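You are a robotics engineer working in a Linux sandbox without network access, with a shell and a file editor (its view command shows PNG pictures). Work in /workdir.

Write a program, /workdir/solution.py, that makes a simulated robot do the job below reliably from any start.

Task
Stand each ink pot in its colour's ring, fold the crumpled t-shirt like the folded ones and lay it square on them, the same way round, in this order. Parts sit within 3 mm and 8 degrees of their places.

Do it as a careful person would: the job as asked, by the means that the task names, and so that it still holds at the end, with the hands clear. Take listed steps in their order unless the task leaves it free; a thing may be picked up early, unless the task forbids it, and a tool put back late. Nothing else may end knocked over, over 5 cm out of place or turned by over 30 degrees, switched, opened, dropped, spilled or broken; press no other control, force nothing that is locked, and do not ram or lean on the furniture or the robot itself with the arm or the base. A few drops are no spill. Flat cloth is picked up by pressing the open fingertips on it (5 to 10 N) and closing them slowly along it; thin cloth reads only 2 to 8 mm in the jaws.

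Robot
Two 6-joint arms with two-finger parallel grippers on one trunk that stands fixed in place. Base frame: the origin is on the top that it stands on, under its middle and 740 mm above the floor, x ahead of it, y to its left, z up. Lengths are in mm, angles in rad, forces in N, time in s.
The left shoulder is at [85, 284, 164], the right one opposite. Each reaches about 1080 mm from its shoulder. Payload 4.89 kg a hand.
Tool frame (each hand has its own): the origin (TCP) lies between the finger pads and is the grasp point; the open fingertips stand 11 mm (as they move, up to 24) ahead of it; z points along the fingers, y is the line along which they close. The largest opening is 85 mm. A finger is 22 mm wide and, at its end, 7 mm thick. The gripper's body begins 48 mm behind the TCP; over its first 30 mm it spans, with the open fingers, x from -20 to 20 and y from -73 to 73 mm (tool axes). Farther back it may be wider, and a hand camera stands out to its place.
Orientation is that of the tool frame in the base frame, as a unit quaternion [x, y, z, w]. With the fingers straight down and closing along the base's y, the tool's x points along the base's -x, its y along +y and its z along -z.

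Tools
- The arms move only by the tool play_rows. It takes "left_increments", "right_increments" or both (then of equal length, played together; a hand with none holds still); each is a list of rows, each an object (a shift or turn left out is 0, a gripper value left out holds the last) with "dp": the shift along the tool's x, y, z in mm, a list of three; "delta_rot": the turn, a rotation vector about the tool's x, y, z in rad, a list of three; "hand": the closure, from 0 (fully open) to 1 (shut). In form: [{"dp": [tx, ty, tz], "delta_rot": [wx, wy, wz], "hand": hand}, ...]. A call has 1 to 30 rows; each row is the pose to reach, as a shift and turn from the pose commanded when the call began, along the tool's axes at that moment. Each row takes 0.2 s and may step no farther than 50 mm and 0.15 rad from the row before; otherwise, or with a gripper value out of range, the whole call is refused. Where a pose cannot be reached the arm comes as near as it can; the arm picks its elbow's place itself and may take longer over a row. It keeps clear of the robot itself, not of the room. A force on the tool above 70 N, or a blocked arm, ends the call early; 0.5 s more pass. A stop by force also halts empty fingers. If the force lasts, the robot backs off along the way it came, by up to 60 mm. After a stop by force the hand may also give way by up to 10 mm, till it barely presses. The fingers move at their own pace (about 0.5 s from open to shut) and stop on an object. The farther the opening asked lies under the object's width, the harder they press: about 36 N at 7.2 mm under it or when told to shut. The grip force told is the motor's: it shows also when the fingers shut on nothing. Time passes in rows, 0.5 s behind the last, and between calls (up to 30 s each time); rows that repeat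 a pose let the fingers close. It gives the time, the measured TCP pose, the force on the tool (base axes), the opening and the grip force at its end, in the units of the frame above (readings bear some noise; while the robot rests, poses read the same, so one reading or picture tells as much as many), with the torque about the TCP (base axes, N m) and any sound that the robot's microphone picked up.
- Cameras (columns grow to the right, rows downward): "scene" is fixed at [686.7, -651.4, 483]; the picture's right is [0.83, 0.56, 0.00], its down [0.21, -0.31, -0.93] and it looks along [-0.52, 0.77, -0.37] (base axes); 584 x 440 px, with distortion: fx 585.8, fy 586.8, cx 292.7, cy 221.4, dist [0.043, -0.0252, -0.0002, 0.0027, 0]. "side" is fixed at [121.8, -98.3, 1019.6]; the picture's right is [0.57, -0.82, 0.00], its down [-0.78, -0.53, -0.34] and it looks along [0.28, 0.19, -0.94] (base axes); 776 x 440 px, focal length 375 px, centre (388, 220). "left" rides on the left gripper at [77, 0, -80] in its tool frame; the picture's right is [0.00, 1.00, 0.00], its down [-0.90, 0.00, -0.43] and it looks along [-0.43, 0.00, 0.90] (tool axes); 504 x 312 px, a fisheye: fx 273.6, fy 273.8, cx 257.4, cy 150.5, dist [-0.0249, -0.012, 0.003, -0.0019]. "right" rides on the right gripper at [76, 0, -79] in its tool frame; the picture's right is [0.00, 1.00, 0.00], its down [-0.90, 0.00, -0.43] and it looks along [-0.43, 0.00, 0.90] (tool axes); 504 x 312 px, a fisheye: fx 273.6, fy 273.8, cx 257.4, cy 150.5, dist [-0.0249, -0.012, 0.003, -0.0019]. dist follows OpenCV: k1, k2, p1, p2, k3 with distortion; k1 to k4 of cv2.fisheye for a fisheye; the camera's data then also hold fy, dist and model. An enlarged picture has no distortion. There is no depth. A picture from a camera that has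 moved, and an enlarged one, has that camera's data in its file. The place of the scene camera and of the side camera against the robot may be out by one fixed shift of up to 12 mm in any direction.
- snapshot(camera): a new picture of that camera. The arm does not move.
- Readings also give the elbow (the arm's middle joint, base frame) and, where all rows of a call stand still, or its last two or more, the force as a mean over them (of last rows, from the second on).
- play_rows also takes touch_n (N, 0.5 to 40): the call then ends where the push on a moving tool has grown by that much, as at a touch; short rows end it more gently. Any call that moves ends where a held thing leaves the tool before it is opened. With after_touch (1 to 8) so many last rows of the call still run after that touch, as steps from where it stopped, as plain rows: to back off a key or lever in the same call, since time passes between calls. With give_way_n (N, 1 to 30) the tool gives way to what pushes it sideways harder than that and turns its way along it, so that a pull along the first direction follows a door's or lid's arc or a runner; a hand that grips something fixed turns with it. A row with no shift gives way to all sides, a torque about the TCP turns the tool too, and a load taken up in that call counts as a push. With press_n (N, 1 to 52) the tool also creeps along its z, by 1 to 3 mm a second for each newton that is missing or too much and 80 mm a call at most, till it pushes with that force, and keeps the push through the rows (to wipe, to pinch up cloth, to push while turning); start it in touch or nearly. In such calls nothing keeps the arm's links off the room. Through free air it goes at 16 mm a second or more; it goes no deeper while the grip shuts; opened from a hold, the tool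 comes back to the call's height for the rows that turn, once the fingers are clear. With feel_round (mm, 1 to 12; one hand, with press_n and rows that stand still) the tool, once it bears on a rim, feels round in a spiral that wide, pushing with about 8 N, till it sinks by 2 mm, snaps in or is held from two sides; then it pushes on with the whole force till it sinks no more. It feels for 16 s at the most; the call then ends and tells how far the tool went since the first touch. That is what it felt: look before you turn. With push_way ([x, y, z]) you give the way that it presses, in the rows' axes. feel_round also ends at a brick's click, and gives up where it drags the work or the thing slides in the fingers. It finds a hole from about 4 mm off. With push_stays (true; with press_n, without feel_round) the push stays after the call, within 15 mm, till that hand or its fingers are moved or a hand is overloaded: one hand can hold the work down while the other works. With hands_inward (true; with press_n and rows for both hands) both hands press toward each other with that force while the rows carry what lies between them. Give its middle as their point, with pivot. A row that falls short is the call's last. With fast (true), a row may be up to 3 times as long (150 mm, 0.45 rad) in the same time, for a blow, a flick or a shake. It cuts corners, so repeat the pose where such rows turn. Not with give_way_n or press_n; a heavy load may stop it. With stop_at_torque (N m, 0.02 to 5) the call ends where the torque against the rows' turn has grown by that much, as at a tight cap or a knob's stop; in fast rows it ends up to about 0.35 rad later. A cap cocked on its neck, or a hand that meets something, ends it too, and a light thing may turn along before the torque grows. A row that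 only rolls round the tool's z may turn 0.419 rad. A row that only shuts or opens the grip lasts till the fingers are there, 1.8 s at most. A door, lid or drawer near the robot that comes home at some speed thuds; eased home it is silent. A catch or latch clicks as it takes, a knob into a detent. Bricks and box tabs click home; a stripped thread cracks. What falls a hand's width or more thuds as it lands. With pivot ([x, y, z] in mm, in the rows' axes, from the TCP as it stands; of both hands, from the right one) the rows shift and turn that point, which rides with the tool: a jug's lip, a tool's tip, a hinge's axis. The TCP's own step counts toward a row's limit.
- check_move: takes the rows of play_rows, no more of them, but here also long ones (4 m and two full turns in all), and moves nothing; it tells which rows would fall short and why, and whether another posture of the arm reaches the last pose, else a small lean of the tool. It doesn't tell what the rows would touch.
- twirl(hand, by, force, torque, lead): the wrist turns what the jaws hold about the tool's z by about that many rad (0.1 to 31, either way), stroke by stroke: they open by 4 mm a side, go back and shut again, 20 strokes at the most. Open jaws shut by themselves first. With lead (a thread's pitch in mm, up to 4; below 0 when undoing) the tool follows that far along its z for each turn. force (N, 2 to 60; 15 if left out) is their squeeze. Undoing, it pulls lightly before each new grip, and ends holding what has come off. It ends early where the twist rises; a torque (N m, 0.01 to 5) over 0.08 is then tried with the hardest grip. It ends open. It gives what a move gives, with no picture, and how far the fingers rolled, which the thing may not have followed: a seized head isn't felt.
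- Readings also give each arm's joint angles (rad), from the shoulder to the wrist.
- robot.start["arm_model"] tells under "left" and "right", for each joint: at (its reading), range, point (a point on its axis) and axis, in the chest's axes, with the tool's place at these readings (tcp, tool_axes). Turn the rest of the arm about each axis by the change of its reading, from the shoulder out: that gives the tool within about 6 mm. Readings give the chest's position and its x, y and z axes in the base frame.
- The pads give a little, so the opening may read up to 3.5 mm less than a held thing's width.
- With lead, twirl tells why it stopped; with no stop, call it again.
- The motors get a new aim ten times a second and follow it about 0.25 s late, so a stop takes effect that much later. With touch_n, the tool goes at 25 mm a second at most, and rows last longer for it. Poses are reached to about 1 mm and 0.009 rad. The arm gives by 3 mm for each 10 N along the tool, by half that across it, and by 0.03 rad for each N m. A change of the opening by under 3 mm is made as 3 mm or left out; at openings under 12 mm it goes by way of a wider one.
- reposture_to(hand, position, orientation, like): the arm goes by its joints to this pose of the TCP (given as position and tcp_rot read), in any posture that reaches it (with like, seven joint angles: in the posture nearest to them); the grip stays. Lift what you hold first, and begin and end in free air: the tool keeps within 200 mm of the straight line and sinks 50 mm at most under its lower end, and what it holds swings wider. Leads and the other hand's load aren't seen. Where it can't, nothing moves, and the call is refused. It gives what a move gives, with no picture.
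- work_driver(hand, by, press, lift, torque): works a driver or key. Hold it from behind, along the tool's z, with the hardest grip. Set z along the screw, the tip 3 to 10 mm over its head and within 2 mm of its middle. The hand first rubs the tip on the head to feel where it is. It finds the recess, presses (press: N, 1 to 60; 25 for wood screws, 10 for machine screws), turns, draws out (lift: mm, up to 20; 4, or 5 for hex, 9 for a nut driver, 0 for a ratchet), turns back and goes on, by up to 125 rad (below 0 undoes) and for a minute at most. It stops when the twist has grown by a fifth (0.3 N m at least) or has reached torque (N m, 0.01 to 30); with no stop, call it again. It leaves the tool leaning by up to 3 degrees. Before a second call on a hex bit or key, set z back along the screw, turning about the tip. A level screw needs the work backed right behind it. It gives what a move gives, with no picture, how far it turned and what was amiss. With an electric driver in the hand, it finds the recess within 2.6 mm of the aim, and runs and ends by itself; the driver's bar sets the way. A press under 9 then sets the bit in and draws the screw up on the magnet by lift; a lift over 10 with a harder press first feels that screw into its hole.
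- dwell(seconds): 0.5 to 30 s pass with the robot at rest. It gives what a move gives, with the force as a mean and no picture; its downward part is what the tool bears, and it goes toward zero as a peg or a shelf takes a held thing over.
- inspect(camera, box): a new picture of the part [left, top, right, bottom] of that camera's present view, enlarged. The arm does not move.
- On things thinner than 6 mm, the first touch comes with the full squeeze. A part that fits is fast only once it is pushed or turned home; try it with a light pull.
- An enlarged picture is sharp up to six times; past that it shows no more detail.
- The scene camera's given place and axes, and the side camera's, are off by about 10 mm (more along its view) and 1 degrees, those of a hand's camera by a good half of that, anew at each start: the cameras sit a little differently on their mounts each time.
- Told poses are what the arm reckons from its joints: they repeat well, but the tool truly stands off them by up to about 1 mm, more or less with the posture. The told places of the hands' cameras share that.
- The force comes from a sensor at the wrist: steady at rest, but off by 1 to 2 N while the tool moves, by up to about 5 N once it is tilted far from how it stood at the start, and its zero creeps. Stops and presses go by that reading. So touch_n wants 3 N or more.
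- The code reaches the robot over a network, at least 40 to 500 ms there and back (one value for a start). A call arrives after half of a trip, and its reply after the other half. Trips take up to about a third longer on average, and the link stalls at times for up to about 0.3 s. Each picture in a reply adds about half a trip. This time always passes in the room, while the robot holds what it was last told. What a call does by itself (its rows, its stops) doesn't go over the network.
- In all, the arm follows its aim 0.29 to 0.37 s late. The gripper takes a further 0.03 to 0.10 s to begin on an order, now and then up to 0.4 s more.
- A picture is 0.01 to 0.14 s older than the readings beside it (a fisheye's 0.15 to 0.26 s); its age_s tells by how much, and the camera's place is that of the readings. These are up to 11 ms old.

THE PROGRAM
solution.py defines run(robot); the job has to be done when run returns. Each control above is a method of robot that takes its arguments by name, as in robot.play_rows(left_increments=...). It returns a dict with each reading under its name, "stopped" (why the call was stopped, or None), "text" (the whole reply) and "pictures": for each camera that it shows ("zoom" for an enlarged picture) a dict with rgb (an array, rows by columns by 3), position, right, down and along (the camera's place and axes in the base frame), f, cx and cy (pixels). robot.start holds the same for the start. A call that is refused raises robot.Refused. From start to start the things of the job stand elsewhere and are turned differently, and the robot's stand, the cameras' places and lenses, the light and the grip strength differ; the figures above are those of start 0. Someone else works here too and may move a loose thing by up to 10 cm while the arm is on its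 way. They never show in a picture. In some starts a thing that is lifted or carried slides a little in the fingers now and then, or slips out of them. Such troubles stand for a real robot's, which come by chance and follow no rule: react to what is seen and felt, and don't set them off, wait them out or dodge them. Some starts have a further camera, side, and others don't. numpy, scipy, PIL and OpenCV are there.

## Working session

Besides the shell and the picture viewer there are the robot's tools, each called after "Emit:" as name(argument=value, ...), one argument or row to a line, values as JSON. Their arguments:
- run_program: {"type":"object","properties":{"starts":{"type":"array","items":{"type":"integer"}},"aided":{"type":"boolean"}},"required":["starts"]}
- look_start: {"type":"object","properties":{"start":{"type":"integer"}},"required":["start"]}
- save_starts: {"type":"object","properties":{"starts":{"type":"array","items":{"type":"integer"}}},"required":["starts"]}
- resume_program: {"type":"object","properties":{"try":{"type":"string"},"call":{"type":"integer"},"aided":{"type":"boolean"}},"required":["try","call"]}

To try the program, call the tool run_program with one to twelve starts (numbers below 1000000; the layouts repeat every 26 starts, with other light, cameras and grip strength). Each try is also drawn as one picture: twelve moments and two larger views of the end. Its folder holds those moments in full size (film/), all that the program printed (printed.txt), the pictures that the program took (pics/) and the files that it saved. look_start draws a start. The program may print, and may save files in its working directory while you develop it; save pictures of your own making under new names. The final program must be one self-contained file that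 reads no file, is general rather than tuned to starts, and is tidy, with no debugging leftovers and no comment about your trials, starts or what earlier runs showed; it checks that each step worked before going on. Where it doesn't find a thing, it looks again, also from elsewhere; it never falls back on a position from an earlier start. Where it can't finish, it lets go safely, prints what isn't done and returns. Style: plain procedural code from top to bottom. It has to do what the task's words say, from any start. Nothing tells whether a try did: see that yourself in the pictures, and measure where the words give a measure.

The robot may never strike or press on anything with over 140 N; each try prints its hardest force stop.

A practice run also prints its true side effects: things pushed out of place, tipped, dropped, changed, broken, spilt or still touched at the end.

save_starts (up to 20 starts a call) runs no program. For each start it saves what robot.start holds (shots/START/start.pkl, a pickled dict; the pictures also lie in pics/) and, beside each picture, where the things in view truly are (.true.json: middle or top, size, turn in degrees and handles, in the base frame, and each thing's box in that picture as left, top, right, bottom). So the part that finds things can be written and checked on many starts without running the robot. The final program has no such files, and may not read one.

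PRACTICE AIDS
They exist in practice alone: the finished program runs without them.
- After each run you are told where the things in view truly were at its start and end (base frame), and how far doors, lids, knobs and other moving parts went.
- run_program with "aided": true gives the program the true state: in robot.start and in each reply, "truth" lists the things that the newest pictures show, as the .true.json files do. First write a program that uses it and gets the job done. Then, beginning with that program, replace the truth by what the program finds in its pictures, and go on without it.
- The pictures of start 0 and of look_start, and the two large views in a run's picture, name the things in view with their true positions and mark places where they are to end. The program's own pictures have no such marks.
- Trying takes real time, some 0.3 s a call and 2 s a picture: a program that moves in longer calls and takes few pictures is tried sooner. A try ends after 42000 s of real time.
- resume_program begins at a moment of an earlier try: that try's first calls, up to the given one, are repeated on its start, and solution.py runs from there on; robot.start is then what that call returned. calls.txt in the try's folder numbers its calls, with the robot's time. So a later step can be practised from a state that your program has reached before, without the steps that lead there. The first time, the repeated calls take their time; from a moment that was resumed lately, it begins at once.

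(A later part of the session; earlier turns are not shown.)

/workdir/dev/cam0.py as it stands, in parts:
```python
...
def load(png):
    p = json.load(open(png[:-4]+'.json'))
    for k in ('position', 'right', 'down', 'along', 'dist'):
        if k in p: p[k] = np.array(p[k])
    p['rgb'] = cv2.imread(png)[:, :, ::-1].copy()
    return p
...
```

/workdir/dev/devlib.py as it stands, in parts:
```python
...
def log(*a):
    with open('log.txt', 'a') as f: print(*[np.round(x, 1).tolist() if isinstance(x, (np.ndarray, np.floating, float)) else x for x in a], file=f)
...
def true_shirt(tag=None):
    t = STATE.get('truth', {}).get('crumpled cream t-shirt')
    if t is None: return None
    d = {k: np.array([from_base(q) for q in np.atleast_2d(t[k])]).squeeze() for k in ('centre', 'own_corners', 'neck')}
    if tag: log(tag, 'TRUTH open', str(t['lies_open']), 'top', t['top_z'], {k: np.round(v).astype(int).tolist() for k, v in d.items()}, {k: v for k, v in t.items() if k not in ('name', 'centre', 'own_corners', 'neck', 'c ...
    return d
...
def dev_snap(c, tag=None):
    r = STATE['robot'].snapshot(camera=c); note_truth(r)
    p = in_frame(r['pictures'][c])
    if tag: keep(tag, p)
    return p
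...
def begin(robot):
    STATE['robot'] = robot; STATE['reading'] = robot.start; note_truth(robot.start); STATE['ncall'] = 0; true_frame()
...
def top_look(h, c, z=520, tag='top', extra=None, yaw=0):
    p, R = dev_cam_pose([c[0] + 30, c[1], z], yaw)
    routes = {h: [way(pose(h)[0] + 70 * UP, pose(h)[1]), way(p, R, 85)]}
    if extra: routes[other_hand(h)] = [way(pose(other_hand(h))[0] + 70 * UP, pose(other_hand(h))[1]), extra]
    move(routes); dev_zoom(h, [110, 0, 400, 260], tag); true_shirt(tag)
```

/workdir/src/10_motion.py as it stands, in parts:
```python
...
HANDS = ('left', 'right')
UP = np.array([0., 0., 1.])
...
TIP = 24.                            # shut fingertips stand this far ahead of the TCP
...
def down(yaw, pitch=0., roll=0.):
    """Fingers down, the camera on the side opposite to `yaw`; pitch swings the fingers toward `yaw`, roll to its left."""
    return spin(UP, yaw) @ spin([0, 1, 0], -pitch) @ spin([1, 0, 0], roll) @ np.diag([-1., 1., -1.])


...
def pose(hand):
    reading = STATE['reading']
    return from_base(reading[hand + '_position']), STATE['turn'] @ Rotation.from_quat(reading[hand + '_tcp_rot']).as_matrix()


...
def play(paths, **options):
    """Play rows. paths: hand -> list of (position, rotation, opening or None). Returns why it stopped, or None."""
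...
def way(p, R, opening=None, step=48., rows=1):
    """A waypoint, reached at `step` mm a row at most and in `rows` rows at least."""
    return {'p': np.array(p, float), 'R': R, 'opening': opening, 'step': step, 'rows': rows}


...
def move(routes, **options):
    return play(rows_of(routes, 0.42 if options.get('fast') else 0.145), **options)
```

```bash
cd /workdir; cat src/*.py
```

```text
import cv2
import numpy as np
from scipy import ndimage, optimize
from scipy.spatial.transform import Rotation

# ---------------------------------------------------------------- poses and motion

HANDS = ('left', 'right')
UP = np.array([0., 0., 1.])
OPENING = 85.                        # mm between the pads when fully open
TIP = 24.                            # shut fingertips stand this far ahead of the TCP
STATE = {'turn': np.eye(3), 'shift': np.zeros(3)}   # base frame -> working frame, and the last readings


class GiveUp(Exception):
    """The job cannot go on."""


def unit(v):
    v = np.asarray(v, float)
    return v / max(np.linalg.norm(v), 1e-9)


def heading(v):
    return np.degrees(np.arctan2(v[1], v[0]))


def direction(degrees):
    return np.array([np.cos(np.radians(degrees)), np.sin(np.radians(degrees))])


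def wrap(degrees):
    return (degrees + 180) % 360 - 180


def at(xy, z):
    return np.array([xy[0], xy[1], z], float)


def spin(axis, degrees):
    return Rotation.from_rotvec(np.radians(degrees) * unit(axis)).as_matrix()


def down(yaw, pitch=0., roll=0.):
    """Fingers down, the camera on the side opposite to `yaw`; pitch swings the fingers toward `yaw`, roll to its left."""
    return spin(UP, yaw) @ spin([0, 1, 0], -pitch) @ spin([1, 0, 0], roll) @ np.diag([-1., 1., -1.])


def angle_between(R1, R2):
    return float(np.arccos(np.clip((np.trace(R1.T @ R2) - 1) / 2, -1, 1)))


def from_base(p):
    return STATE['turn'] @ np.asarray(p, float) + STATE['shift']


def pose(hand):
    reading = STATE['reading']
    return from_base(reading[hand + '_position']), STATE['turn'] @ Rotation.from_quat(reading[hand + '_tcp_rot']).as_matrix()


def width(hand):
    return STATE['reading'][hand + '_width']


def force(hand):
    return STATE['turn'] @ np.array(STATE['reading'][hand + '_force'], float)


def between(a, b, t):
    turn = Rotation.from_matrix(a[1].T @ b[1]).as_rotvec()
    return a[0] + t * (b[0] - a[0]), a[1] @ Rotation.from_rotvec(t * turn).as_matrix()


def play(paths, **options):
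    """Play rows. paths: hand -> list of (position, rotation, opening or None). Returns why it stopped, or None."""
    for first in range(0, len(next(iter(paths.values()))), 30):
        arguments = {}
        for hand, path in paths.items():
            p0, R0 = pose(hand)
            rows = []
            for p, R, opening in path[first:first + 30]:
                row = {'dp': (R0.T @ (p - p0)).tolist(), 'delta_rot': Rotation.from_matrix(R0.T @ R).as_rotvec().tolist()}
                if opening is not None:
                    row['hand'] = float(np.clip(1 - opening / OPENING, 0, 1))
                rows.append(row)
            arguments[hand + '_increments'] = rows
        STATE['reading'] = STATE['robot'].play_rows(**arguments, **options)
        log_call(paths, options)  # DEV
        if STATE['reading']['stopped']:
            return STATE['reading']['stopped']
    return None


def way(p, R, opening=None, step=48., rows=1):
    """A waypoint, reached at `step` mm a row at most and in `rows` rows at least."""
    return {'p': np.array(p, float), 'R': R, 'opening': opening, 'step': step, 'rows': rows}


def rows_of(routes, turn_step=0.145):
    """Turn waypoints (hand -> equally long lists) into rows that keep the hands in time with each other."""
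    now = {hand: pose(hand) for hand in routes}
    opening = {hand: width(hand) for hand in routes}
    paths = {hand: [] for hand in routes}
    for k in range(len(next(iter(routes.values())))):
        goal = {hand: route[k] for hand, route in routes.items()}
        count = int(np.ceil(max(max(np.linalg.norm(w['p'] - now[hand][0]) / w['step'], w['rows'],
                                    angle_between(now[hand][1], w['R']) / turn_step) for hand, w in goal.items())))
        for hand, w in goal.items():
            for i in range(1, count + 1):
                gap = None if w['opening'] is None else opening[hand] + (w['opening'] - opening[hand]) * i / count
                if gap is not None and abs(w['opening'] - opening[hand]) < 8 * count:
                    gap = w['opening']
                paths[hand].append(between(now[hand], (w['p'], w['R']), i / count) + (gap,))
            now[hand] = w['p'], w['R']
            if w['opening'] is not None:
                opening[hand] = w['opening']
    return paths


def move(routes, **options):
    return play(rows_of(routes, 0.42 if options.get('fast') else 0.145), **options)

# ---------------------------------------------------------------- the arms' shape, and room for it

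ARM_BASE = {'left': (60., 420., 164.), 'right': (60., -420., 164.)}     # where the first two axes meet
UPPER_ARM, FOREARM, WRIST_SIDE, WRIST, TOOL = 425., 392., 133.5, 100., 242.
HAND_BALLS = np.array([[0, 0, -195, 48], [0, 0, -150, 44], [0, 0, -110, 42], [0, 25, -65, 36], [0, -25, -65, 36],
                       [85, 0, -92, 26], [-60, 0, -115, 30], [0, 0, -15, 22]], float)      # x, y, z, radius in tool axes
TRUNK_BALLS = np.array([[0, 0, 25, 55], [0, 0, 75, 48], [25, 0, 118, 40], [-80, 0, 118, 40]]
                       + [[-15 - 0.17 * (z - 130), 0, z, 32] for z in range(150, 900, 50)], float)


def arm_balls(hand, p, R):
    """Balls (x, y, z, radius) that cover the arm with its tool at this pose, and the room left in its joints (mm)."""
    base = from_base(ARM_BASE[hand])
    side = -1. if hand == 'left' else 1.
    wrist = p - TOOL * R[:, 2]
    radius = np.hypot(*(wrist - base)[:2])
    swing = np.radians(heading(wrist - base)) - side * np.arcsin(WRIST_SIDE / max(radius, WRIST_SIDE + 1))
    out = np.array([np.cos(swing), np.sin(swing), 0.])
    across = side * np.array([-out[1], out[0], 0.])
    link = side * np.cross(R[:, 2], across)
    bend = np.linalg.norm(link)
    link = link / max(bend, 1e-6)
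    forearm_end = wrist - WRIST_SIDE * across - WRIST * link
    h, v = (forearm_end - base) @ out, (forearm_end - base)[2]
    span = np.hypot(h, v)
    lift = np.arctan2(v, h) + np.arccos(np.clip((UPPER_ARM ** 2 + span ** 2 - FOREARM ** 2) / (2 * UPPER_ARM * span), -1, 1))
    upper = UPPER_ARM * (np.cos(lift) * out + np.sin(lift) * UP)
    roll = np.arctan2(R[:, 1] @ link, -R[:, 0] @ link)
    room = min(3 * (UPPER_ARM + FOREARM - 2 - span), span - 150, radius - WRIST_SIDE - 40,
               300 * (2.95 - abs(roll)), 300 * (bend - 0.3))
    elbow, shoulder = base + upper, base + 138 * across
    balls = [[*(base - 100 * UP), 76], [*base, 68], [*shoulder, 72], [*(elbow + 140 * across), 72], [*(elbow + 65 * across), 62], [*elbow, 62]]
    balls += [[*(shoulder + t * upper), 52] for t in (0.2, 0.4, 0.6, 0.8)]
    balls += [[*(elbow + t * (forearm_end - elbow)), 46] for t in (0.2, 0.4, 0.6, 0.8)]
    balls += [[*(forearm_end + t * across), 50] for t in (-10, 65, WRIST_SIDE)] + [[*wrist, 52]]
    fingers = np.c_[p + HAND_BALLS[:, :3] @ R.T, HAND_BALLS[:, 3]]
    return np.vstack([balls, fingers]), room


def gap_between(a, b):
    return float((np.linalg.norm(a[:, None, :3] - b[None, :, :3], axis=2) - a[:, None, 3] - b[None, :, 3]).min())


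def clearance(hand, p, R, other=None):
    """Least room (mm) that the arm has at this pose: in its joints, to the walls, the table, the trunk and `other` balls."""
    balls, room = arm_balls(hand, p, R)
    moving = balls[2:]
    for normal, offset in STATE.get('walls', []):
        room = min(room, (moving[:, :2] @ normal - offset - moving[:, 3]).min())
    room = min(room, (moving[:-1, 2] - moving[:-1, 3]).min() + 20)
    trunk = np.c_[TRUNK_BALLS[:, :3] @ STATE['turn'].T + STATE['shift'], TRUNK_BALLS[:, 3]]
    room = min(room, gap_between(moving, trunk), gap_between(balls[15:], balls[[0, 1, 2, 6, 7, 8, 9]]))
    if other is not None:
        room = min(room, gap_between(moving, other))
    return room


def balls_now(hand):
    return arm_balls(hand, *pose(hand))[0]


def other_hand(hand):
    return 'right' if hand == 'left' else 'left'


def outward(hand, p):
    """Heading from the arm's foot to p."""
    return heading(np.asarray(p)[:2] - from_base(ARM_BASE[hand])[:2])


def leaning(hand, p, yaw, need=25., most=55):
    """The most upright orientation with this yaw that gives the arm room at p; it leans toward or away from the arm's foot."""
    axis = at(direction(outward(hand, p) - 90), 0)
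    best = (-1e9, None)
    for lean in sorted(range(-most, most + 1, 5), key=abs):
        R = spin(axis, lean) @ down(yaw)
        room = clearance(hand, p, R)
        if room >= need:
            return R
        if room > best[0]:
            best = room, R
    return best[1]
```

```bash
cd /workdir; cat dev/devlib.py dev/cam0.py dev/x1.py dev/build.sh dev/tops.py dev/m.py dev/fake.py
```

```text
import os, time, pickle, json
START = int(os.getcwd().split('start')[-1].split('_')[0]) if 'start' in os.getcwd() else 0
T0 = time.time()
def log(*a):
    with open('log.txt', 'a') as f: print(*[np.round(x, 1).tolist() if isinstance(x, (np.ndarray, np.floating, float)) else x for x in a], file=f)
def log_call(paths, options):
    r = STATE['reading']; STATE['ncall'] = STATE.get('ncall', 0) + 1
    log(f"  #{STATE['ncall']} t={r['time_s']} real={time.time()-T0:.0f} rows={len(next(iter(paths.values())))}", options or '',
        *[f"{h[0]}:{np.round(pose(h)[0]).astype(int).tolist()} err={np.linalg.norm(pose(h)[0]-paths[h][-1][0]):.1f} F={np.round(force(h),1).tolist()} w={width(h)} g={r[h+'_finger_force']}" for h in paths], (r['stopped'] or '')[:90], r.get('sound') or '')
def note_truth(r):
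    STATE['ncall'] = STATE.get('ncall', 0) + 1
    for t in r.get('truth') or []: STATE.setdefault('truth', {})[t['name']] = t
def true_shirt(tag=None):
    t = STATE.get('truth', {}).get('crumpled cream t-shirt')
    if t is None: return None
    d = {k: np.array([from_base(q) for q in np.atleast_2d(t[k])]).squeeze() for k in ('centre', 'own_corners', 'neck')}
    if tag: log(tag, 'TRUTH open', str(t['lies_open']), 'top', t['top_z'], {k: np.round(v).astype(int).tolist() for k, v in d.items()}, {k: v for k, v in t.items() if k not in ('name', 'centre', 'own_corners', 'neck', 'corners', 'top_z', 'lies_open', 'box')})
    return d
RACK_AT = {0:(377,-175,0),1:(285,-36,45),2:(532,211,45),3:(327,-325,0),5:(327,-225,0),9:(214,-107,45),11:(532,211,45),12:(567,246,45),14:(567,246,45),15:(532,211,45),16:(567,246,45),21:(532,211,45),22:(277,-175,0),23:(377,-275,0),24:(327,-225,0),25:(327,-225,0)}
def true_frame(s=None):
    x, y, a = RACK_AT.get((START if s is None else s) % 26, RACK_AT[0])
    STATE['turn'] = spin(UP, a); STATE['shift'] = np.array([377., -175, 0]) - STATE['turn'] @ [x, y, 0]
    STATE['walls'] = [(np.array([1., 0]), -240.), (np.array([0., -1]), -825.)]
def dev_snap(c, tag=None):
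    r = STATE['robot'].snapshot(camera=c); note_truth(r)
    p = in_frame(r['pictures'][c])
    if tag: keep(tag, p)
    return p
def dev_zoom(c, box, tag=None):
    r = STATE['robot'].inspect(camera=c, box=[int(v) for v in box]); note_truth(r)
    p = in_frame(r['pictures']['zoom'])
    if tag: keep(tag, p)
    return p
def keep(tag, p):
    os.makedirs('my', exist_ok=True)
    STATE['nkeep'] = STATE.get('nkeep', 0) + 1
    n = f"my/{STATE['nkeep']:03d}_{tag}"
    cv2.imwrite(n + '.png', p['rgb'][:, :, ::-1])
    json.dump({k: (v.tolist() if isinstance(v, np.ndarray) else v) for k, v in p.items() if k in ('position','right','down','along','f','fy','cx','cy','dist','model','hand','tool_p','tool_R')}, open(n + '.json', 'w'))
def in_frame(p):
    p = dict(p); p['position'] = from_base(p['position'])
    for k in ('right', 'down', 'along'): p[k] = STATE['turn'] @ np.array(p[k], float)
    return p
def dev_cam_pose(eye, yaw, tilt=0.):
    R = down(yaw, tilt - 25.5)
    return np.array(eye, float) - R @ [77., 0, -80], R
def true_pots(robot):
    COL = ('black', 'teal', 'green', 'orange', 'red'); T = STATE['truth']; last = None
    for attempt in range(9):
        rack = from_base(T['ink pot rack']['centre']) if 'ink pot rack' in T else np.array([377., -175, 0])
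        rings = {c: rack[:2] + [(k - 2) * 54.3, 0] for k, c in enumerate(COL)}
        P = {c: from_base(T[c + ' ink pot']['centre'])[:2] for c in COL}
        todo = [c for c in COL if np.linalg.norm(P[c] - rings[c]) > 12]
        if not todo: break
        c = max(todo, key=lambda c: min([np.linalg.norm(P[c] - P[o]) for o in todo if o != c] + [200])); p = P[c]; ring = rings[c]
        others = [P[o] for o in todo if o != c] + [rack[:2] + [x, 10] for x in range(-130, 131, 20)] + list(true_shirt()['own_corners'][:, :2])
        best = None
        for h in ('right', 'left'):
            for yaw in range(-180, 180, 15):
                room = min(np.linalg.norm(o - (p + s * 38 * direction(yaw + 90))) for o in others for s in (-1, 1))
                for yaw2 in (0, 180):
                    c2 = min(clearance(h, at(q, z), down(y)) for q, y in ((p, yaw), (ring, yaw2), ((p + ring) / 2, yaw + wrap(yaw2 - yaw) / 2)) for z in (42, 125))
                    score = min(room - 35, 15) * 3 + min(c2, 30) * 3 - abs(wrap(yaw - yaw2)) / 10 - abs(wrap(yaw - outward(h, p))) / 10 + 20 * (h == last)
                    if best is None or score > best[0]: best = score, h, yaw, yaw2, room, c2
        _, h, yaw, yaw2, room, c2 = best; log('pot', c, h, yaw, yaw2, room, c2)
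        if last not in (None, h):
            a = heading(STATE['turn'][:, 0]); move({last: [way(at(from_base(ARM_BASE[last])[:2] + 520 * direction(a), 300), down(a))]})
        last = h; R, R2 = down(yaw), down(yaw2)
        move({h: [way(at(p, 125), R, 55)]})
        dev_snap(h, 'pot'); p = from_base(T[c + ' ink pot']['centre'])[:2]
        move({h: [way(at(p, 100), R), way(at(p, 80), R, rows=2), way(at(p, 42), R, step=12)]})
        move({h: [way(at(p, 42), R, 0)]})
        move({h: [way(at(p, 125), R), way(at(ring, 125), R2), way(at(ring, 78), R2)]})
        dev_snap(h, 'held')
        q = from_base(T[c + ' ink pot']['centre']); off = (q - pose(h)[0])[:2]; log('held off', q - pose(h)[0])
        if np.linalg.norm(off) < 15:
            move({h: [way(at(ring - off, 72), R2), way(at(ring - off, 40), R2, step=8)]}, touch_n=6)
        q = pose(h)[0]
        move({h: [way(q, R2, 50), way(at(q, 125), R2)]})
        dev_snap(h, 'put')
def begin(robot):
    STATE['robot'] = robot; STATE['reading'] = robot.start; note_truth(robot.start); STATE['ncall'] = 0; true_frame()
def pinch_pose(h, xy, yaw, base=0.):
    best = (-1e9,)
    for y in (yaw, yaw + 180):
        for pitch in range(-50, 51, 5):
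            R = down(y, pitch); z = base + TIP * np.cos(np.radians(pitch)) + 11 * abs(np.sin(np.radians(pitch)))
            p = at(np.array(xy) - TIP * R[:2, 2], z)
            room = min(clearance(h, p, R), clearance(h, p + 80 * UP, R))
            score = min(room, 20) * 5 - abs(pitch) - abs(wrap(y - outward(h, p))) / 10
            if score > best[0]: best = score, p, R, room, pitch
    log('pinch', h, best[1], 'room', best[3], 'pitch', best[4])
    return best[1], best[2]
def dev_pinch(G, op, deep=0.):
    move({h: [way(p + 70 * UP, R, op)] for h, (p, R) in G.items()})
    move({h: [way(p + 10 * UP, R, step=35), way(p - (1 + deep) * UP, R, step=6), way(p + (0.5 - deep) * UP, R, 0, rows=3), way(p + (0.5 - deep) * UP, R, 0)] for h, (p, R) in G.items()})
def top_look(h, c, z=520, tag='top', extra=None, yaw=0):
    p, R = dev_cam_pose([c[0] + 30, c[1], z], yaw)
    routes = {h: [way(pose(h)[0] + 70 * UP, pose(h)[1]), way(p, R, 85)]}
    if extra: routes[other_hand(h)] = [way(pose(other_hand(h))[0] + 70 * UP, pose(other_hand(h))[1]), extra]
    move(routes); dev_zoom(h, [110, 0, 400, 260], tag); true_shirt(tag)
import numpy as np, cv2, json, pickle, glob
def project(pic, pts):
    d = np.asarray(pts, float) - pic['position']
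    x, y, z = d @ pic['right'], d @ pic['down'], d @ pic['along']
    k = pic.get('dist')
    if pic.get('model') == 'fisheye':
        r = np.hypot(x, y) + 1e-9
        t = np.minimum(np.arctan2(r, z), 1.35)
        s = t*(1 + k[0]*t**2 + k[1]*t**4 + k[2]*t**6 + k[3]*t**8)/r
        x, y = x*s, y*s
    else:
        z = np.maximum(z, 1.)
        x, y = x/z, y/z
        if k is not None:
            q = np.minimum(x*x + y*y, 1.)
            s = 1 + k[0]*q + k[1]*q*q + k[4]*q**3
            x, y = x*s + 2*k[2]*x*y + k[3]*(q + 2*x*x), y*s + k[2]*(q + 2*y*y) + 2*k[3]*x*y
    return np.stack([pic['cx'] + pic['f']*x, pic['cy'] + pic.get('fy', pic['f'])*y], -1)
def rays(pic, px):
    px = np.asarray(px, float)
    x, y = (px[..., 0]-pic['cx'])/pic['f'], (px[..., 1]-pic['cy'])/pic.get('fy', pic['f'])
    z = np.ones_like(x); k = pic.get('dist')
    if pic.get('model') == 'fisheye':
        r = np.hypot(x, y) + 1e-9; t = r
        for _ in range(8): t = r/(1 + k[0]*t**2 + k[1]*t**4 + k[2]*t**6 + k[3]*t**8)
        x, y, z = x*np.sin(t)/r, y*np.sin(t)/r, np.cos(t)
    elif k is not None:
        x0, y0 = x, y
        for _ in range(6):
            q = x*x + y*y; s = 1 + k[0]*q + k[1]*q*q + k[4]*q**3
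            x, y = (x0 - 2*k[2]*x*y - k[3]*(q + 2*x*x))/s, (y0 - k[2]*(q + 2*y*y) - 2*k[3]*x*y)/s
    d = x[..., None]*pic['right'] + y[..., None]*pic['down'] + z[..., None]*pic['along']
    return d/np.linalg.norm(d, axis=-1, keepdims=True)
def on_plane(pic, px, z):
    d = rays(pic, px)
    return pic['position'] + d*((z-pic['position'][2])/np.minimum(d[..., 2:], -1e-3))
def load(png):
    p = json.load(open(png[:-4]+'.json'))
    for k in ('position', 'right', 'down', 'along', 'dist'):
        if k in p: p[k] = np.array(p[k])
    p['rgb'] = cv2.imread(png)[:, :, ::-1].copy()
    return p
RACK = {0:(377,-175,0),1:(285,-36,45),2:(532,211,45),3:(327,-325,0),5:(327,-225,0),9:(214,-107,45),11:(532,211,45),12:(567,246,45),14:(567,246,45),15:(532,211,45),16:(567,246,45),21:(532,211,45),22:(277,-175,0),23:(377,-275,0),24:(327,-225,0),25:(377,-225,0)}
def t2b(s, p):
    x, y, a = RACK.get(s % 26, RACK[0]); a = -np.radians(a)
    R = np.array([[np.cos(a), -np.sin(a), 0], [np.sin(a), np.cos(a), 0], [0, 0, 1]])
    return (np.asarray(p, float)-[377, -175, 0]) @ R.T + [x, y, 0]
def ortho(pic, s, x0, x1, y0, y1, res, z=0., grid=100):
    X, Y = np.meshgrid(np.arange(x0, x1, res), np.arange(y0, y1, res), indexing='ij')
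    uv = project(pic, t2b(s, np.dstack([X, Y, X*0+z]))).astype(np.float32)
    im = cv2.remap(pic['rgb'], uv[..., 0], uv[..., 1], cv2.INTER_LINEAR)
    if grid:
        for x in range(int(np.ceil(x0/grid))*grid, x1, grid):
            r = int((x-x0)/res); im[r, ::4] = (255, 0, 255); cv2.putText(im, str(x), (2, r), 0, .35, (255, 255, 0))
        for y in range(int(np.ceil(y0/grid))*grid, y1, grid):
            c = int((y-y0)/res); im[::4, c] = (255, 0, 255); cv2.putText(im, str(y), (c, im.shape[0]-4), 0, .35, (255, 255, 0))
    return im
def run(robot):
    begin(robot); true_pots(robot)
    move({'left': [way(*dev_cam_pose([400, 260, 450], 30))], 'right': [way([450, -120, 200], down(45))]})
    dev_snap('left', 'heap'); t = true_shirt('heap')
    a = heading(t['own_corners'][3] - t['own_corners'][2]) + 65.2
    f = lambda q: t['centre'][:2] + spin(UP, a)[:2, :2] @ (np.array(q, float) - [307, 216])
    dev_pinch({'left': pinch_pose('left', f((303, 320)), a + 25, 1), 'right': pinch_pose('right', f((378, 120)), a - 10, 1)}, 48)
    def pair(x, yc, span, z, **kw):
        out = {}
        for h, s in (('left', 1), ('right', -1)):
            p = np.array([x, yc + s * span / 2, z]); out[h] = way(p, leaning(h, p, 0), **kw)
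        return out
    def go(*ws, **kw):
        return move({h: [w[h] for w in ws] for h in HANDS}, **kw)
    go({h: way(pose(h)[0] + [0, 0, 45], pose(h)[1]) for h in HANDS}, pair(370, 190, 340, 250), pair(400, 170, 410, 400))
    go(*[pair(x, 170, 410, z, step=149) for x, z in ((290, 390), (175, 370), (175, 300), (225, 215), (285, 140), (345, 80), (390, 45), (410, 36))], fast=True)
    move({h: [way(*pose(h), 45)] for h in HANDS})
    top_look('left', (290, 170), extra=way([500, -250, 300], down(45)), yaw=20)
#!/bin/bash
# build.sh extra files...
cd /workdir; cat src/[0-9]*.py dev/devlib.py "$@" > solution.py; python3 -m py_compile solution.py && echo built; date
#!/usr/bin/env python3
"tops.py run tag [x0 x1 y0 y1 res cols]: top-down views of the last picture with that tag in every start of a run"
import sys,glob,os; sys.path.insert(0,'/workdir/dev')
import numpy as np,cv2
from cam0 import load,project; from mont import mont
run,tag=sys.argv[1:3]; a=[float(v) for v in sys.argv[3:]] or [100,640,-200,420,1.6,4]
ims=[];labs=[]
for d in sorted(glob.glob(f'/workdir/runs/{run}_*'),key=lambda d:int(d.split('start')[-1].split('_')[0])):
    fs=sorted(glob.glob(f'{d}/my/*_{tag}.png'))
    if not fs: continue
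    p=load(fs[int(os.environ.get('K',-1))])
    X,Y=np.meshgrid(np.arange(a[0],a[1],a[4]),np.arange(a[2],a[3],a[4]),indexing='ij')
    uv=project(p,np.dstack([X,Y,X*0+float(os.environ.get('Z',5))])).astype(np.float32)
    im=cv2.remap(p['rgb'],uv[...,0],uv[...,1],cv2.INTER_LINEAR)
    for x in range(int(np.ceil(a[0]/100))*100,int(a[1]),100):
        for y in range(int(np.ceil(a[2]/100))*100,int(a[3]),100): cv2.circle(im,(int((y-a[2])/a[4]),int((x-a[0])/a[4])),1,(255,0,255),-1)
    ims.append(im);labs.append(d.split('start')[-1])
mont(ims,int(a[5]),'/workdir/view/a.png',labs)
#!/usr/bin/env python3
"m.py out cols files..."
import sys,cv2,os
sys.path.insert(0,'/workdir/dev')
from mont import mont
sc=float(os.environ.get('SC',1))
fs=sys.argv[3:]
ims=[cv2.imread(f)[:,:,::-1] for f in fs]
if sc!=1: ims=[cv2.resize(i,None,fx=sc,fy=sc,interpolation=cv2.INTER_AREA) for i in ims]
mont(ims,int(sys.argv[2]),'/workdir/view/'+sys.argv[1]+'.png',[os.path.basename(f)[:-4] for f in fs])
"""Kinematic stand-in for the robot: checks row limits and reports low clearances; pictures are the start's."""
import pickle, json, sys, os, numpy as np, copy
from scipy.spatial.transform import Rotation
class Refused(Exception): pass
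class Fake:
    Refused = Refused
    def __init__(s, n, M):
        s.M = M; s.start = pickle.load(open(f'/workdir/shots/{n%26}/start.pkl', 'rb')); T = {}
        for c in s.start['pictures']:
            for t in json.load(open(f'/workdir/shots/{n%26}/pics/000_{c}.true.json'))['things']: T[t['name']] = t
        s.start['truth'] = list(T.values()); s.r = {k: v for k, v in s.start.items() if k != 'pictures'}; s.worst = 1e9
    def play_rows(s, left_increments=None, right_increments=None, **o):
        M = s.M; r = dict(s.r); lim = 3 if o.get('fast') else 1; P = {}
        for h, rows in (('left', left_increments), ('right', right_increments)):
            p0, R0 = np.array(r[h+'_position']), Rotation.from_quat(r[h+'_tcp_rot']).as_matrix(); P[h] = [(p0, R0)]
            if not rows: continue
            assert len(rows) <= 30
            for w in rows:
                p, R = p0 + R0 @ w['dp'], R0 @ Rotation.from_rotvec(w['delta_rot']).as_matrix()
                assert np.linalg.norm(p - P[h][-1][0]) <= 50*lim and M['angle_between'](R, P[h][-1][1]) <= .15*lim, 'step'
                P[h].append((p, R))
                if 'hand' in w: r[h+'_width'] = max(4., 85*(1-w['hand']))
            r[h+'_position'] = p.tolist(); r[h+'_tcp_rot'] = Rotation.from_matrix(R).as_quat().tolist()
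        n = max(map(len, P.values())); worst = (1e9,)
        for i in range(1, n):
            Q = {h: (M['from_base'](P[h][min(i, len(P[h])-1)][0]), M['STATE']['turn'] @ P[h][min(i, len(P[h])-1)][1]) for h in P}
            for h in P:
                if len(P[h]) > 1:
                    o_ = M['other_hand'](h); c = M['clearance'](h, *Q[h]); c2 = M['clearance'](h, *Q[h], M['arm_balls'](o_, *Q[o_])[0])
                    if c2 < worst[0]: worst = (c2, 'arms' if c2 < c else 'room', h, i, np.round(Q[h][0]).tolist())
        if worst[0] < 8: print('   LOW', M['START'], 'call', M['STATE'].get('ncall', 0)+1, round(worst[0]), worst[1:])
        r['time_s'] = round(r['time_s'] + .2*(n-1) + .7, 1); s.r = r
        return r
    def snapshot(s, camera): return {'pictures': {camera: s.start['pictures'][camera]}}
    def inspect(s, camera, box): return {'pictures': {'zoom': s.start['pictures'][camera]}}
if __name__ == '__main__':
    for n in map(int, sys.argv[1:]):
        d = f'/tmp/fake_start{n}'; os.system(f'rm -rf {d}; mkdir -p {d}'); os.chdir(d)
        M = {}; exec(compile(open('/workdir/solution.py').read(), 'solution.py', 'exec'), M); f = Fake(n, M); M['run'](f); print(n, 'time', f.r['time_s'])
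```

View /workdir/start0/pics/000_scene.png

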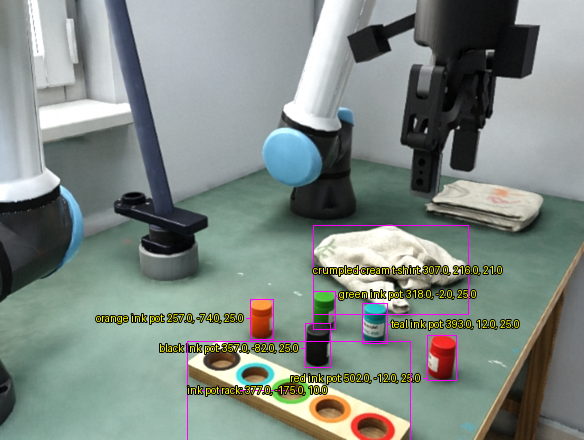

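```bash
cd /workdir; ls runs runs/007_start1 runs/007_start1/my; tail -20 runs/007_start1/log.txt; tail -8 runs/007_start1/calls.txt; python3 dev/tops.py 007 top 100 520 -130 440 0.8 1
```

```text
runs:
003_start0
004_start0
005_start12
005_start2
005_start3
005_start9
006_start0
006_start10
006_start13
006_start17
006_start18
006_start19
006_start20
006_start26
006_start4
006_start6
006_start7
006_start8
007_start1

runs/007_start1:
calls.txt
film
film.png
log.txt
my
pics
printed.txt
solution.py

runs/007_start1/my:
001_pot.json
001_pot.png
002_held.json
002_held.png
003_put.json
003_put.png
004_pot.json
004_pot.png
005_held.json
005_held.png
006_put.json
006_put.png
007_pot.json
007_pot.png
008_held.json
008_held.png
009_put.json
009_put.png
010_pot.json
010_pot.png
011_held.json
011_held.png
012_put.json
012_put.png
013_pot.json
013_pot.png
014_held.json
014_held.png
015_put.json
015_put.png
016_heap.json
016_heap.png
017_top.json
017_top.png
  #36 t=53.0 real=213 rows=3  r:[269, -174, 125] err=0.4 F=[0.3, -0.3, -0.1] w=50.4 g=0.0  
pot teal right -180 180 119.6 91.0
  #38 t=58.4 real=233 rows=22  r:[446, -8, 125] err=0.7 F=[0.1, -0.7, 0.5] w=55.6 g=0.1  
  #40 t=60.6 real=241 rows=7  r:[446, -7, 42] err=0.8 F=[0.1, -0.1, 0.8] w=55.6 g=0.0  
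  #41 t=62.2 real=248 rows=1  r:[446, -8, 43] err=0.6 F=[-0.2, -0.4, 0.3] w=32.0 g=31.1  
  #42 t=64.5 real=259 rows=8  r:[323, -175, 78] err=0.5 F=[-0.6, -0.3, 0.4] w=32.0 g=30.3  
held off [-1.4, -0.7, -18.5]
  #44 t=66.4 real=271 rows=5 {'touch_n': 6} r:[324, -174, 60] err=19.9 F=[0.1, -0.2, -0.4] w=32.0 g=30.3 stopped in row 4 (right hand): the force on the tool changed by as much as was asked; the  
  #45 t=67.7 real=278 rows=3  r:[324, -174, 125] err=0.6 F=[0.1, -0.1, 0.2] w=50.4 g=0.0  
  #47 t=71.9 real=299 rows=17  l:[431, 277, 345] err=0.6 F=[-0.4, -0.1, 0.6] w=50.4 g=0.1 r:[450, -120, 200] err=0.4 F=[0.0, -0.4, 0.1] w=50.4 g=0.0  
heap TRUTH open 0.29 top 67.0 {'centre': [393, 237, 21], 'own_corners': [[435, 238, 3], [442, 261, 2], [363, 328, 1], [515, 174, 2]], 'neck': [404, 188, 1]} {}
pinch left [354.5, 333.8, 25.0] room 74.0 pitch 0
pinch right [492.4, 170.7, 25.0] room 74.0 pitch 0
  #49 t=75.1 real=317 rows=7  l:[354, 333, 96] err=1.1 F=[0.1, -0.8, -0.1] w=47.6 g=0.0 r:[492, 171, 96] err=0.7 F=[0.1, -0.6, 0.3] w=47.6 g=0.1  
  #50 t=87.7 real=847 rows=8  l:[355, 334, 27] err=1.3 F=[0.9, -0.8, 2.9] w=6.0 g=13.1 r:[493, 170, 27] err=1.9 F=[0.9, -0.4, 4.9] w=6.0 g=4.5  
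  #51 t=90.6 real=969 rows=11  l:[401, 375, 399] err=1.6 F=[0.0, -2.4, -0.5] w=5.2 g=30.8 r:[401, -34, 398] err=2.3 F=[0.1, 1.9, -0.7] w=6.4 g=5.3  
  #52 t=92.9 real=1073 rows=8 {'fast': True} l:[410, 374, 36] err=1.3 F=[-0.4, -2.2, -0.3] w=5.2 g=30.4 r:[410, -35, 37] err=1.0 F=[-0.4, 1.6, 0.3] w=6.4 g=5.2  
  #53 t=95.1 real=1145 rows=1  l:[411, 374, 36] err=1.3 F=[-0.1, -0.9, 0.0] w=45.2 g=0.3 r:[410, -35, 36] err=1.1 F=[-0.4, -0.3, 0.3] w=45.6 g=0.3  
  #54 t=98.0 real=1202 rows=10  l:[353, 182, 414] err=0.2 F=[-0.2, -0.6, 0.7] w=85.2 g=0.1 r:[500, -249, 300] err=1.0 F=[0.1, -0.3, -0.2] w=45.6 g=0.1  
top TRUTH open 0.64 top 33.0 {'centre': [331, 168, 7], 'own_corners': [[145, 13, 4], [159, 299, 2], [405, 380, 7], [421, -60, 4]], 'neck': [307, 162, 6]} {}
48 72.0 s snapshot
49 75.1 s play_rows
50 87.7 s play_rows
51 90.6 s play_rows
52 92.9 s play_rows
53 95.1 s play_rows
54 98.0 s play_rows
55 98.0 s inspect
```

View /workdir/view/a.png

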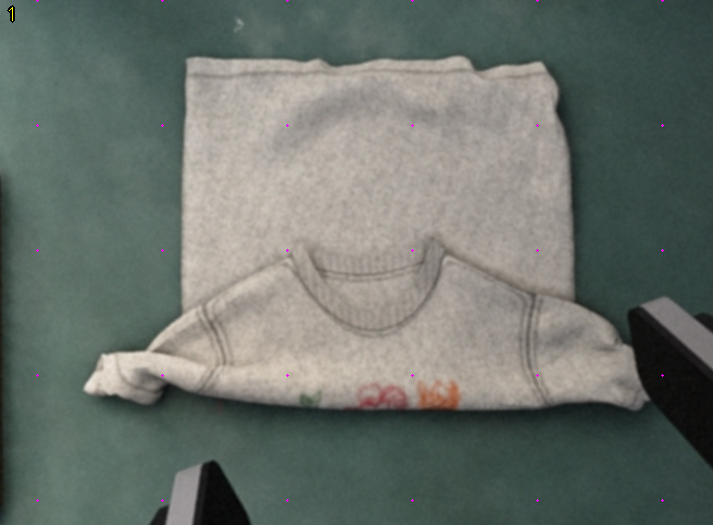

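```bash
cd /workdir; for s in 0 4 6; do echo == $s; grep -A7 'pinch right' runs/006_start$s/log.txt | cut -c1-230; done; sed -n 1,60p dev/b1.py | tail -45; cat runs/005_start2/printed.txt | tail -12 | cut -c1-220
```

```text
== 0
pinch right [378.0, 120.0, 24.0] room 73.0 pitch 0
  #23 t=52.7 real=265 rows=6  l:[302, 319, 116] err=3.3 F=[0.6, -0.5, 0.4] w=42.1 g=0.1 r:[379, 121, 113] err=1.5 F=[-0.5, -0.6, 0.8] w=55.6 g=0.0  
  #24 t=54.2 real=306 rows=3  l:[305, 321, 33] err=0.4 F=[0.7, 0.0, 0.1] w=42.4 g=0.0 r:[378, 120, 32] err=0.3 F=[-0.7, -0.3, 1.2] w=55.6 g=0.1  
  #25 t=61.9 real=1035 rows=6 {'press_n': 7} l:[305, 320, 28] err=5.3 F=[0.3, -1.1, 7.1] w=7.3 g=6.0 r:[378, 120, 26] err=5.9 F=[-0.2, -1.1, 7.2] w=4.7 g=29.4  
  #26 t=65.2 real=1391 rows=12  l:[420, 338, 447] err=3.8 F=[0.4, -1.2, -0.4] w=6.8 g=4.8 r:[420, -60, 448] err=2.5 F=[0.1, 0.9, -0.3] w=4.7 g=29.1  
hang TRUTH open 0.13 top 452.0 {'centre': [403, 142, 348], 'own_corners': [[397, 0, 158], [394, 280, 164], [420, 339, 419], [434, -58, 424]], 'neck': [394, 137, 330]} {}
  #28 t=67.2 real=1613 rows=18 {'touch_n': 3.5} l:[421, 354, 447] err=74.4 F=[0.0, -4.2, -0.3] w=6.8 g=5.3 r:[420, -75, 447] err=74.8 F=[-0.4, 3.8, 0.5] w=4.7 g=30.3 stopped in row 6 (right hand): the force on the tool changed by 
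span 429.2
== 4
pinch right [470.6, 165.1, 24.0] room 73.0 pitch 0
  #23 t=64.1 real=330 rows=7  l:[342, 335, 114] err=2.1 F=[-0.1, -0.4, 0.0] w=42.3 g=0.0 r:[470, 165, 116] err=1.5 F=[-0.4, -0.4, 0.2] w=55.7 g=0.1  
  #24 t=73.8 real=1246 rows=10  l:[344, 337, 27] err=1.9 F=[0.1, -2.1, 6.0] w=5.6 g=12.7 r:[471, 165, 26] err=0.9 F=[-0.5, -0.6, 3.4] w=5.9 g=6.4  
  #25 t=78.2 real=1696 rows=13  l:[422, 340, 448] err=2.8 F=[0.0, -1.3, -1.1] w=5.3 g=20.7 r:[421, -60, 448] err=2.4 F=[-0.3, 1.2, 0.2] w=6.4 g=6.0  
hang TRUTH open 0.13 top 453.0 {'centre': [406, 144, 351], 'own_corners': [[396, 0, 165], [402, 276, 165], [422, 340, 421], [438, -57, 428]], 'neck': [395, 141, 335]} {}
  #27 t=80.6 real=1849 rows=18 {'touch_n': 3.5} l:[422, 353, 448] err=76.7 F=[0.3, -4.1, -0.5] w=5.3 g=21.0 r:[421, -73, 448] err=76.9 F=[0.2, 4.1, 0.1] w=7.6 g=8.3 stopped in row 5 (left hand): the force on the tool changed by as
span 426.4
taut TRUTH open 0.13 top 452.0 {'centre': [407, 147, 358], 'own_corners': [[395, 4, 174], [405, 278, 172], [422, 353, 421], [438, -70, 429]], 'neck': [397, 140, 348]} {}
== 6
pinch right [341.4, 96.0, 24.0] room 73.0 pitch 0
  #23 t=68.2 real=323 rows=7  l:[258, 292, 117] err=1.9 F=[0.5, -1.1, 0.4] w=41.6 g=0.0 r:[342, 95, 114] err=0.9 F=[0.8, -0.9, -0.5] w=55.6 g=0.1  
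  #24 t=71.2 real=435 rows=3  l:[258, 293, 38] err=0.2 F=[0.9, -1.1, 0.6] w=41.6 g=0.0 r:[341, 97, 36] err=1.4 F=[0.6, 0.1, 1.3] w=55.6 g=0.0  
  #25 t=74.3 real=676 rows=6 {'touch_n': 4, 'after_touch': 2} l:[259, 294, 29] err=8.0 F=[1.4, -1.9, 4.3] w=5.2 g=25.8  
  #26 t=78.1 real=1101 rows=6 {'touch_n': 4, 'after_touch': 2} r:[342, 96, 26] err=7.0 F=[1.4, -2.4, 8.0] w=4.8 g=26.5  
  #27 t=81.6 real=1518 rows=12  l:[418, 340, 450] err=1.7 F=[0.1, -1.3, -0.2] w=5.2 g=25.4 r:[421, -61, 446] err=4.3 F=[0.6, 0.6, -0.1] w=4.8 g=26.0  
hang TRUTH open 0.12 top 451.0 {'centre': [402, 141, 350], 'own_corners': [[388, -7, 167], [400, 274, 165], [417, 340, 422], [437, -59, 427]], 'neck': [398, 136, 328]} {}
  #29 t=84.4 real=1729 rows=18 {'touch_n': 3.5} l:[418, 352, 451] err=77.2 F=[-0.1, -3.7, 0.3] w=5.2 g=25.9 r:[421, -73, 445] err=78.0 F=[1.0, 3.1, -0.9] w=4.8 g=25.6 stopped in row 5 (left hand): the force on the tool changed by 
def run(robot):
    STATE['robot'] = robot; STATE['reading'] = robot.start; note_truth(robot.start); STATE['ncall'] = 0; true_frame()
    k = [0, 4, 6, 7, 8, 10, 13, 17, 18, 19, 20, 26].index(START)
    mode = ['press', 'blind', 'touch'][k % 3]; seam = k >= 9; shake = k % 4
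    log('VARIANT', mode, 'seam', seam, 'shake', shake)
    true_pots(robot)
    move({'left': [way(*dev_cam_pose([400, 260, 450], 0))], 'right': [way([400, -100, 200], down(0))]})
    dev_snap('left', 'heap'); t = true_shirt('heap')
    a = heading(t['own_corners'][3] - t['own_corners'][2]) + 65.2
    f = lambda q: t['centre'][:2] + spin(UP, a)[:2, :2] @ (np.array(q, float) - [307, 216])
    if seam: G = {'left': pinch_pose('left', f((272, 290)), a + 30), 'right': pinch_pose('right', f((315, 125)), a - 10)}
    else: G = {'left': pinch_pose('left', f((303, 320)), a + 25), 'right': pinch_pose('right', f((378, 120)), a - 10)}
    op = {'left': 42, 'right': 42 if seam else 55}
    move({h: [way(p + 90 * UP, R, op[h])] for h, (p, R) in G.items()})
    if mode == 'press':
        move({h: [way(p + 8 * UP, R, step=35)] for h, (p, R) in G.items()})
        play({h: [pose(h) + (g,) for g in (op[h], op[h], op[h], op[h], 20, 0)] for h in G}, press_n=7)
    elif mode == 'blind':
        move({h: [way(p + 10 * UP, R, step=35), way(p - 0.5 * UP, R, step=6), way(p + 1.5 * UP, R, 0, rows=4), way(p + 1.5 * UP, R, 0)] for h, (p, R) in G.items()})
    else:
        move({h: [way(p + 12 * UP, R, step=35)] for h, (p, R) in G.items()})
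        for h, (p, R) in G.items():
            play({h: [(p + z * UP, R, None) for z in (7, 2, -3, -7)] + [(p - 6 * UP, R, 20), (p - 5 * UP, R, 0)]}, touch_n=4, after_touch=2)
    def pair(x, yc, span, z, **kw):
        out = {}
        for h, s in (('left', 1), ('right', -1)):
            p = np.array([x, yc + s * span / 2, z]); out[h] = way(p, leaning(h, p, 0), **kw)
        return out
    def go(*ws, **kw):
        return move({h: [w[h] for w in ws] for h in HANDS}, **kw)
    s0 = 300 if seam else 400
    go({h: way(pose(h)[0] + [15, 0, 50], pose(h)[1]) for h in HANDS}, pair(400, 170, s0 - 60, 250), pair(420, 140, s0, 450))
    dev_snap('scene', 'hang0'); true_shirt('hang')
    move({h: [way(pose(h)[0] + [0, s * 90, 0], pose(h)[1], step=5)] for h, s in (('left', 1), ('right', -1))}, touch_n=3.5)
    span = pose('left')[0][1] - pose('right')[0][1]; log('span', span)
    dev_snap('scene', 'hang1'); dev_snap('side', 'hang1'); true_shirt('taut')
    span -= 15; yc = span / 2 - 115
    if shake == 1: go(*[pair(420, yc, span, z, step=140) for z in (540, 540, 430, 430, 540, 540, 450)], fast=True)
    if shake == 2: go(*[pair(x, yc, span, 450, step=140) for x in (520, 520, 400, 400, 520, 520, 420)], fast=True)
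    if shake in (1, 2): dev_snap('scene', 'hang2'); true_shirt('shaken')
    if shake == 3: go(pair(420, yc, span, 430, step=140), pair(280, yc, span, 400, step=140), pair(280, yc, span, 330, step=140), pair(380, yc, span, 200, step=140), pair(480, yc, span, 100, step=100), pair(550, yc, span, 40, step=50), fast=True)
    else: go(pair(240, yc, span, 420), pair(260, yc, span, 370), pair(400, yc, span, 190, step=40), pair(550, yc, span, 40, step=40))
    dev_snap('scene', 'laid')
    move({h: [way(*pose(h), 45), way(pose(h)[0] + [0, 0, 90], pose(h)[1]), way(*dev_cam_pose([400, 150, 520], 0), 85) if h == 'left' else way([500, -250, 300], down(0))] for h in HANDS})
    dev_snap('left', 'top'); dev_zoom('left', [110, 10, 400, 260], 'top'); dev_snap('scene', 'end'); true_shirt('laid')
T0 1798625728.0748658
[{'name': 'red ink pot', 'centre': [513.0, 487.0, 25.0], 'size': [32.0, 32.0, 49.0], 'yaw': -143.0, 'tilt': 0, 'foot_top_z': [0.0, 49.0]}, {'name': 'orange ink pot', 'centre': [636.0, 421.0, 25.0], 'size': [32.0, 32.0, 4
T1 1798625754.1197765
```

```bash
cd /workdir; ls runs/003_start0/pics runs/005_start9/pics | head -60; python3 - <<'E'
import json
for t in json.load(open('/workdir/shots/0/pics/000_scene.true.json'))['things']:
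    print({k:v for k,v in t.items()})
E
```

```text
runs/003_start0/pics:
000_left.json
000_left.png
000_right.json
000_right.png
000_scene.json
000_scene.png
000_side.json
000_side.png
002_left.json
002_left.png
003_right.json
003_right.png
004_zoom.json
004_zoom.png
005_zoom.json
005_zoom.png
006_zoom.json
006_zoom.png
009_left.json
009_left.png
010_zoom.json
010_zoom.png
011_scene.json
011_scene.png
012_side.json
012_side.png
013_zoom.json
013_zoom.png
015_left.json
015_left.png
016_right.json
016_right.png

runs/005_start9/pics:
000_left.json
000_left.png
000_right.json
000_right.png
000_scene.json
000_scene.png
000_side.json
000_side.png
002_left.json
002_left.png
003_right.json
003_right.png
005_left.json
005_left.png
007_right.json
007_right.png
{'name': 'red ink pot', 'centre': [502.0, -12.0, 25.0], 'size': [32.0, 32.0, 49.0], 'yaw': -88.0, 'tilt': 0, 'foot_top_z': [0.0, 49.0], 'box': [427, 335, 456, 380]}
{'name': 'orange ink pot', 'centre': [257.0, -74.0, 25.0], 'size': [32.0, 32.0, 49.0], 'yaw': 173.0, 'tilt': 0, 'foot_top_z': [0.0, 49.0], 'box': [250, 299, 273, 339]}
{'name': 'green ink pot', 'centre': [318.0, -2.0, 25.0], 'size': [32.0, 32.0, 49.0], 'yaw': 147.0, 'tilt': 0, 'foot_top_z': [0.0, 49.0], 'box': [313, 291, 335, 329]}
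{'name': 'teal ink pot', 'centre': [393.0, 12.0, 25.0], 'size': [32.0, 32.0, 49.0], 'yaw': -10.0, 'tilt': 0, 'foot_top_z': [0.0, 49.0], 'box': [362, 303, 387, 343]}
{'name': 'black ink pot', 'centre': [357.0, -82.0, 25.0], 'size': [32.0, 32.0, 49.0], 'yaw': 174.0, 'tilt': 0, 'foot_top_z': [0.0, 49.0], 'box': [305, 323, 330, 367]}
{'name': 'crumpled cream t-shirt', 'centre': [307.0, 216.0, 21.0], 'corners': [[436.0, 295.0, 5.0], [312.0, 342.0, 3.0], [196.0, 161.0, 19.0], [393.0, 88.0, 3.0]], 'top_z': 67.0, 'own_corners': [[347.0, 204.0, 2.0], [361.0, 223.0, 2.0], [309.0, 313.0, 1.0], [400.0, 116.0, 2.0]], 'lies_open': 0.29, 'neck': [301.0, 168.0, 1.0], 'box': [313, 225, 468, 314]}
{'name': 'ink pot rack', 'centre': [377.0, -175.0, 10.0], 'size': [64.0, 280.0, 19.0], 'yaw': 90.0, 'tilt': 0, 'foot_top_z': [0.0, 19.0], 'box': [187, 341, 410, 445]}
```

```bash
cd /workdir; cat >> dev/devlib.py <<'E'
def variant():
    """pop the first file of /workdir/queue"""
    for f in sorted(os.listdir('/workdir/queue')):
        try: os.rename('/workdir/queue/' + f, 'variant_' + f)
        except OSError: continue
        log('VARIANT', f, time.strftime('%H:%M:%S')); return f
    return os.environ.get('V', 'A')
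def pinch1(h, p, R, op, touch=4, above=60, pre=()):
    move({h: list(pre) + [way(p + above * UP, R, op), way(p + 14 * UP, R, step=40)]})
    return play({h: [(p + z * UP, R, None) for z in (9, 4, -1, -6)] + [(p - 5.5 * UP, R, 18), (p - 5 * UP, R, 0)]}, touch_n=touch, after_touch=2)
def pinch2(G, op, deep=0.):
    move({h: [way(p + 60 * UP, R, op), way(p + 10 * UP, R, step=40), way(p - (1 + deep) * UP, R, step=6), way(p + (0.5 - deep) * UP, R, 0, rows=1)] for h, (p, R) in G.items()})
def tip_way(tip, R, op=None, **kw):
    return way(np.array(tip, float) - TIP * R[:, 2], R, op, **kw)
E
mkdir -p queue; cat > dev/x2.py <<'E'
def run(robot):
    begin(robot); v = variant()
    if v == 'A':
        R = down(90)
        pinch1('left', np.array([326., 162, 29]), R, 30, touch=3)
        move({'left': [tip_way([345, 162, 50], R, step=30)]}); dev_snap('scene', 'mid'); true_shirt('mid')
        move({'left': [tip_way([400, 162, 95], R, step=30), tip_way([470, 162, 80], R, step=30), tip_way([540, 162, 20], R, step=30)]})
    else:
        R = down(0, -20)
        pinch2({'left': (np.array([366., 350, 26]) - TIP * R[:, 2] * [1, 1, 0], R), 'right': (np.array([384., -5, 26]) - TIP * R[:, 2] * [1, 1, 0], R)}, 32)
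        def pair(x, z, pitch): return {'left': tip_way([x - 5, 350, z], down(0, pitch), step=30), 'right': tip_way([x + 5, -5, z], down(0, pitch), step=30)}
        ws = [pair(385, 50, -10), pair(430, 90, 10), pair(480, 70, 25), pair(505, 15, 30)]
        move({h: [w[h] for w in ws[:2]] for h in HANDS}); dev_snap('scene', 'mid'); true_shirt('mid')
        move({h: [w[h] for w in ws[2:]] for h in HANDS})
    dev_snap('scene', 'mid'); true_shirt('mid')
    hs = HANDS if v != 'A' else ['left']
    move({h: [way(*pose(h), 40)] for h in hs})
    top_look('left', (330, 170), extra=way([500, -250, 300], down(45)), yaw=20)
E
dev/build.sh dev/x2.py; touch queue/A queue/B
```

```text
built
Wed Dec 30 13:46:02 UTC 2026
```

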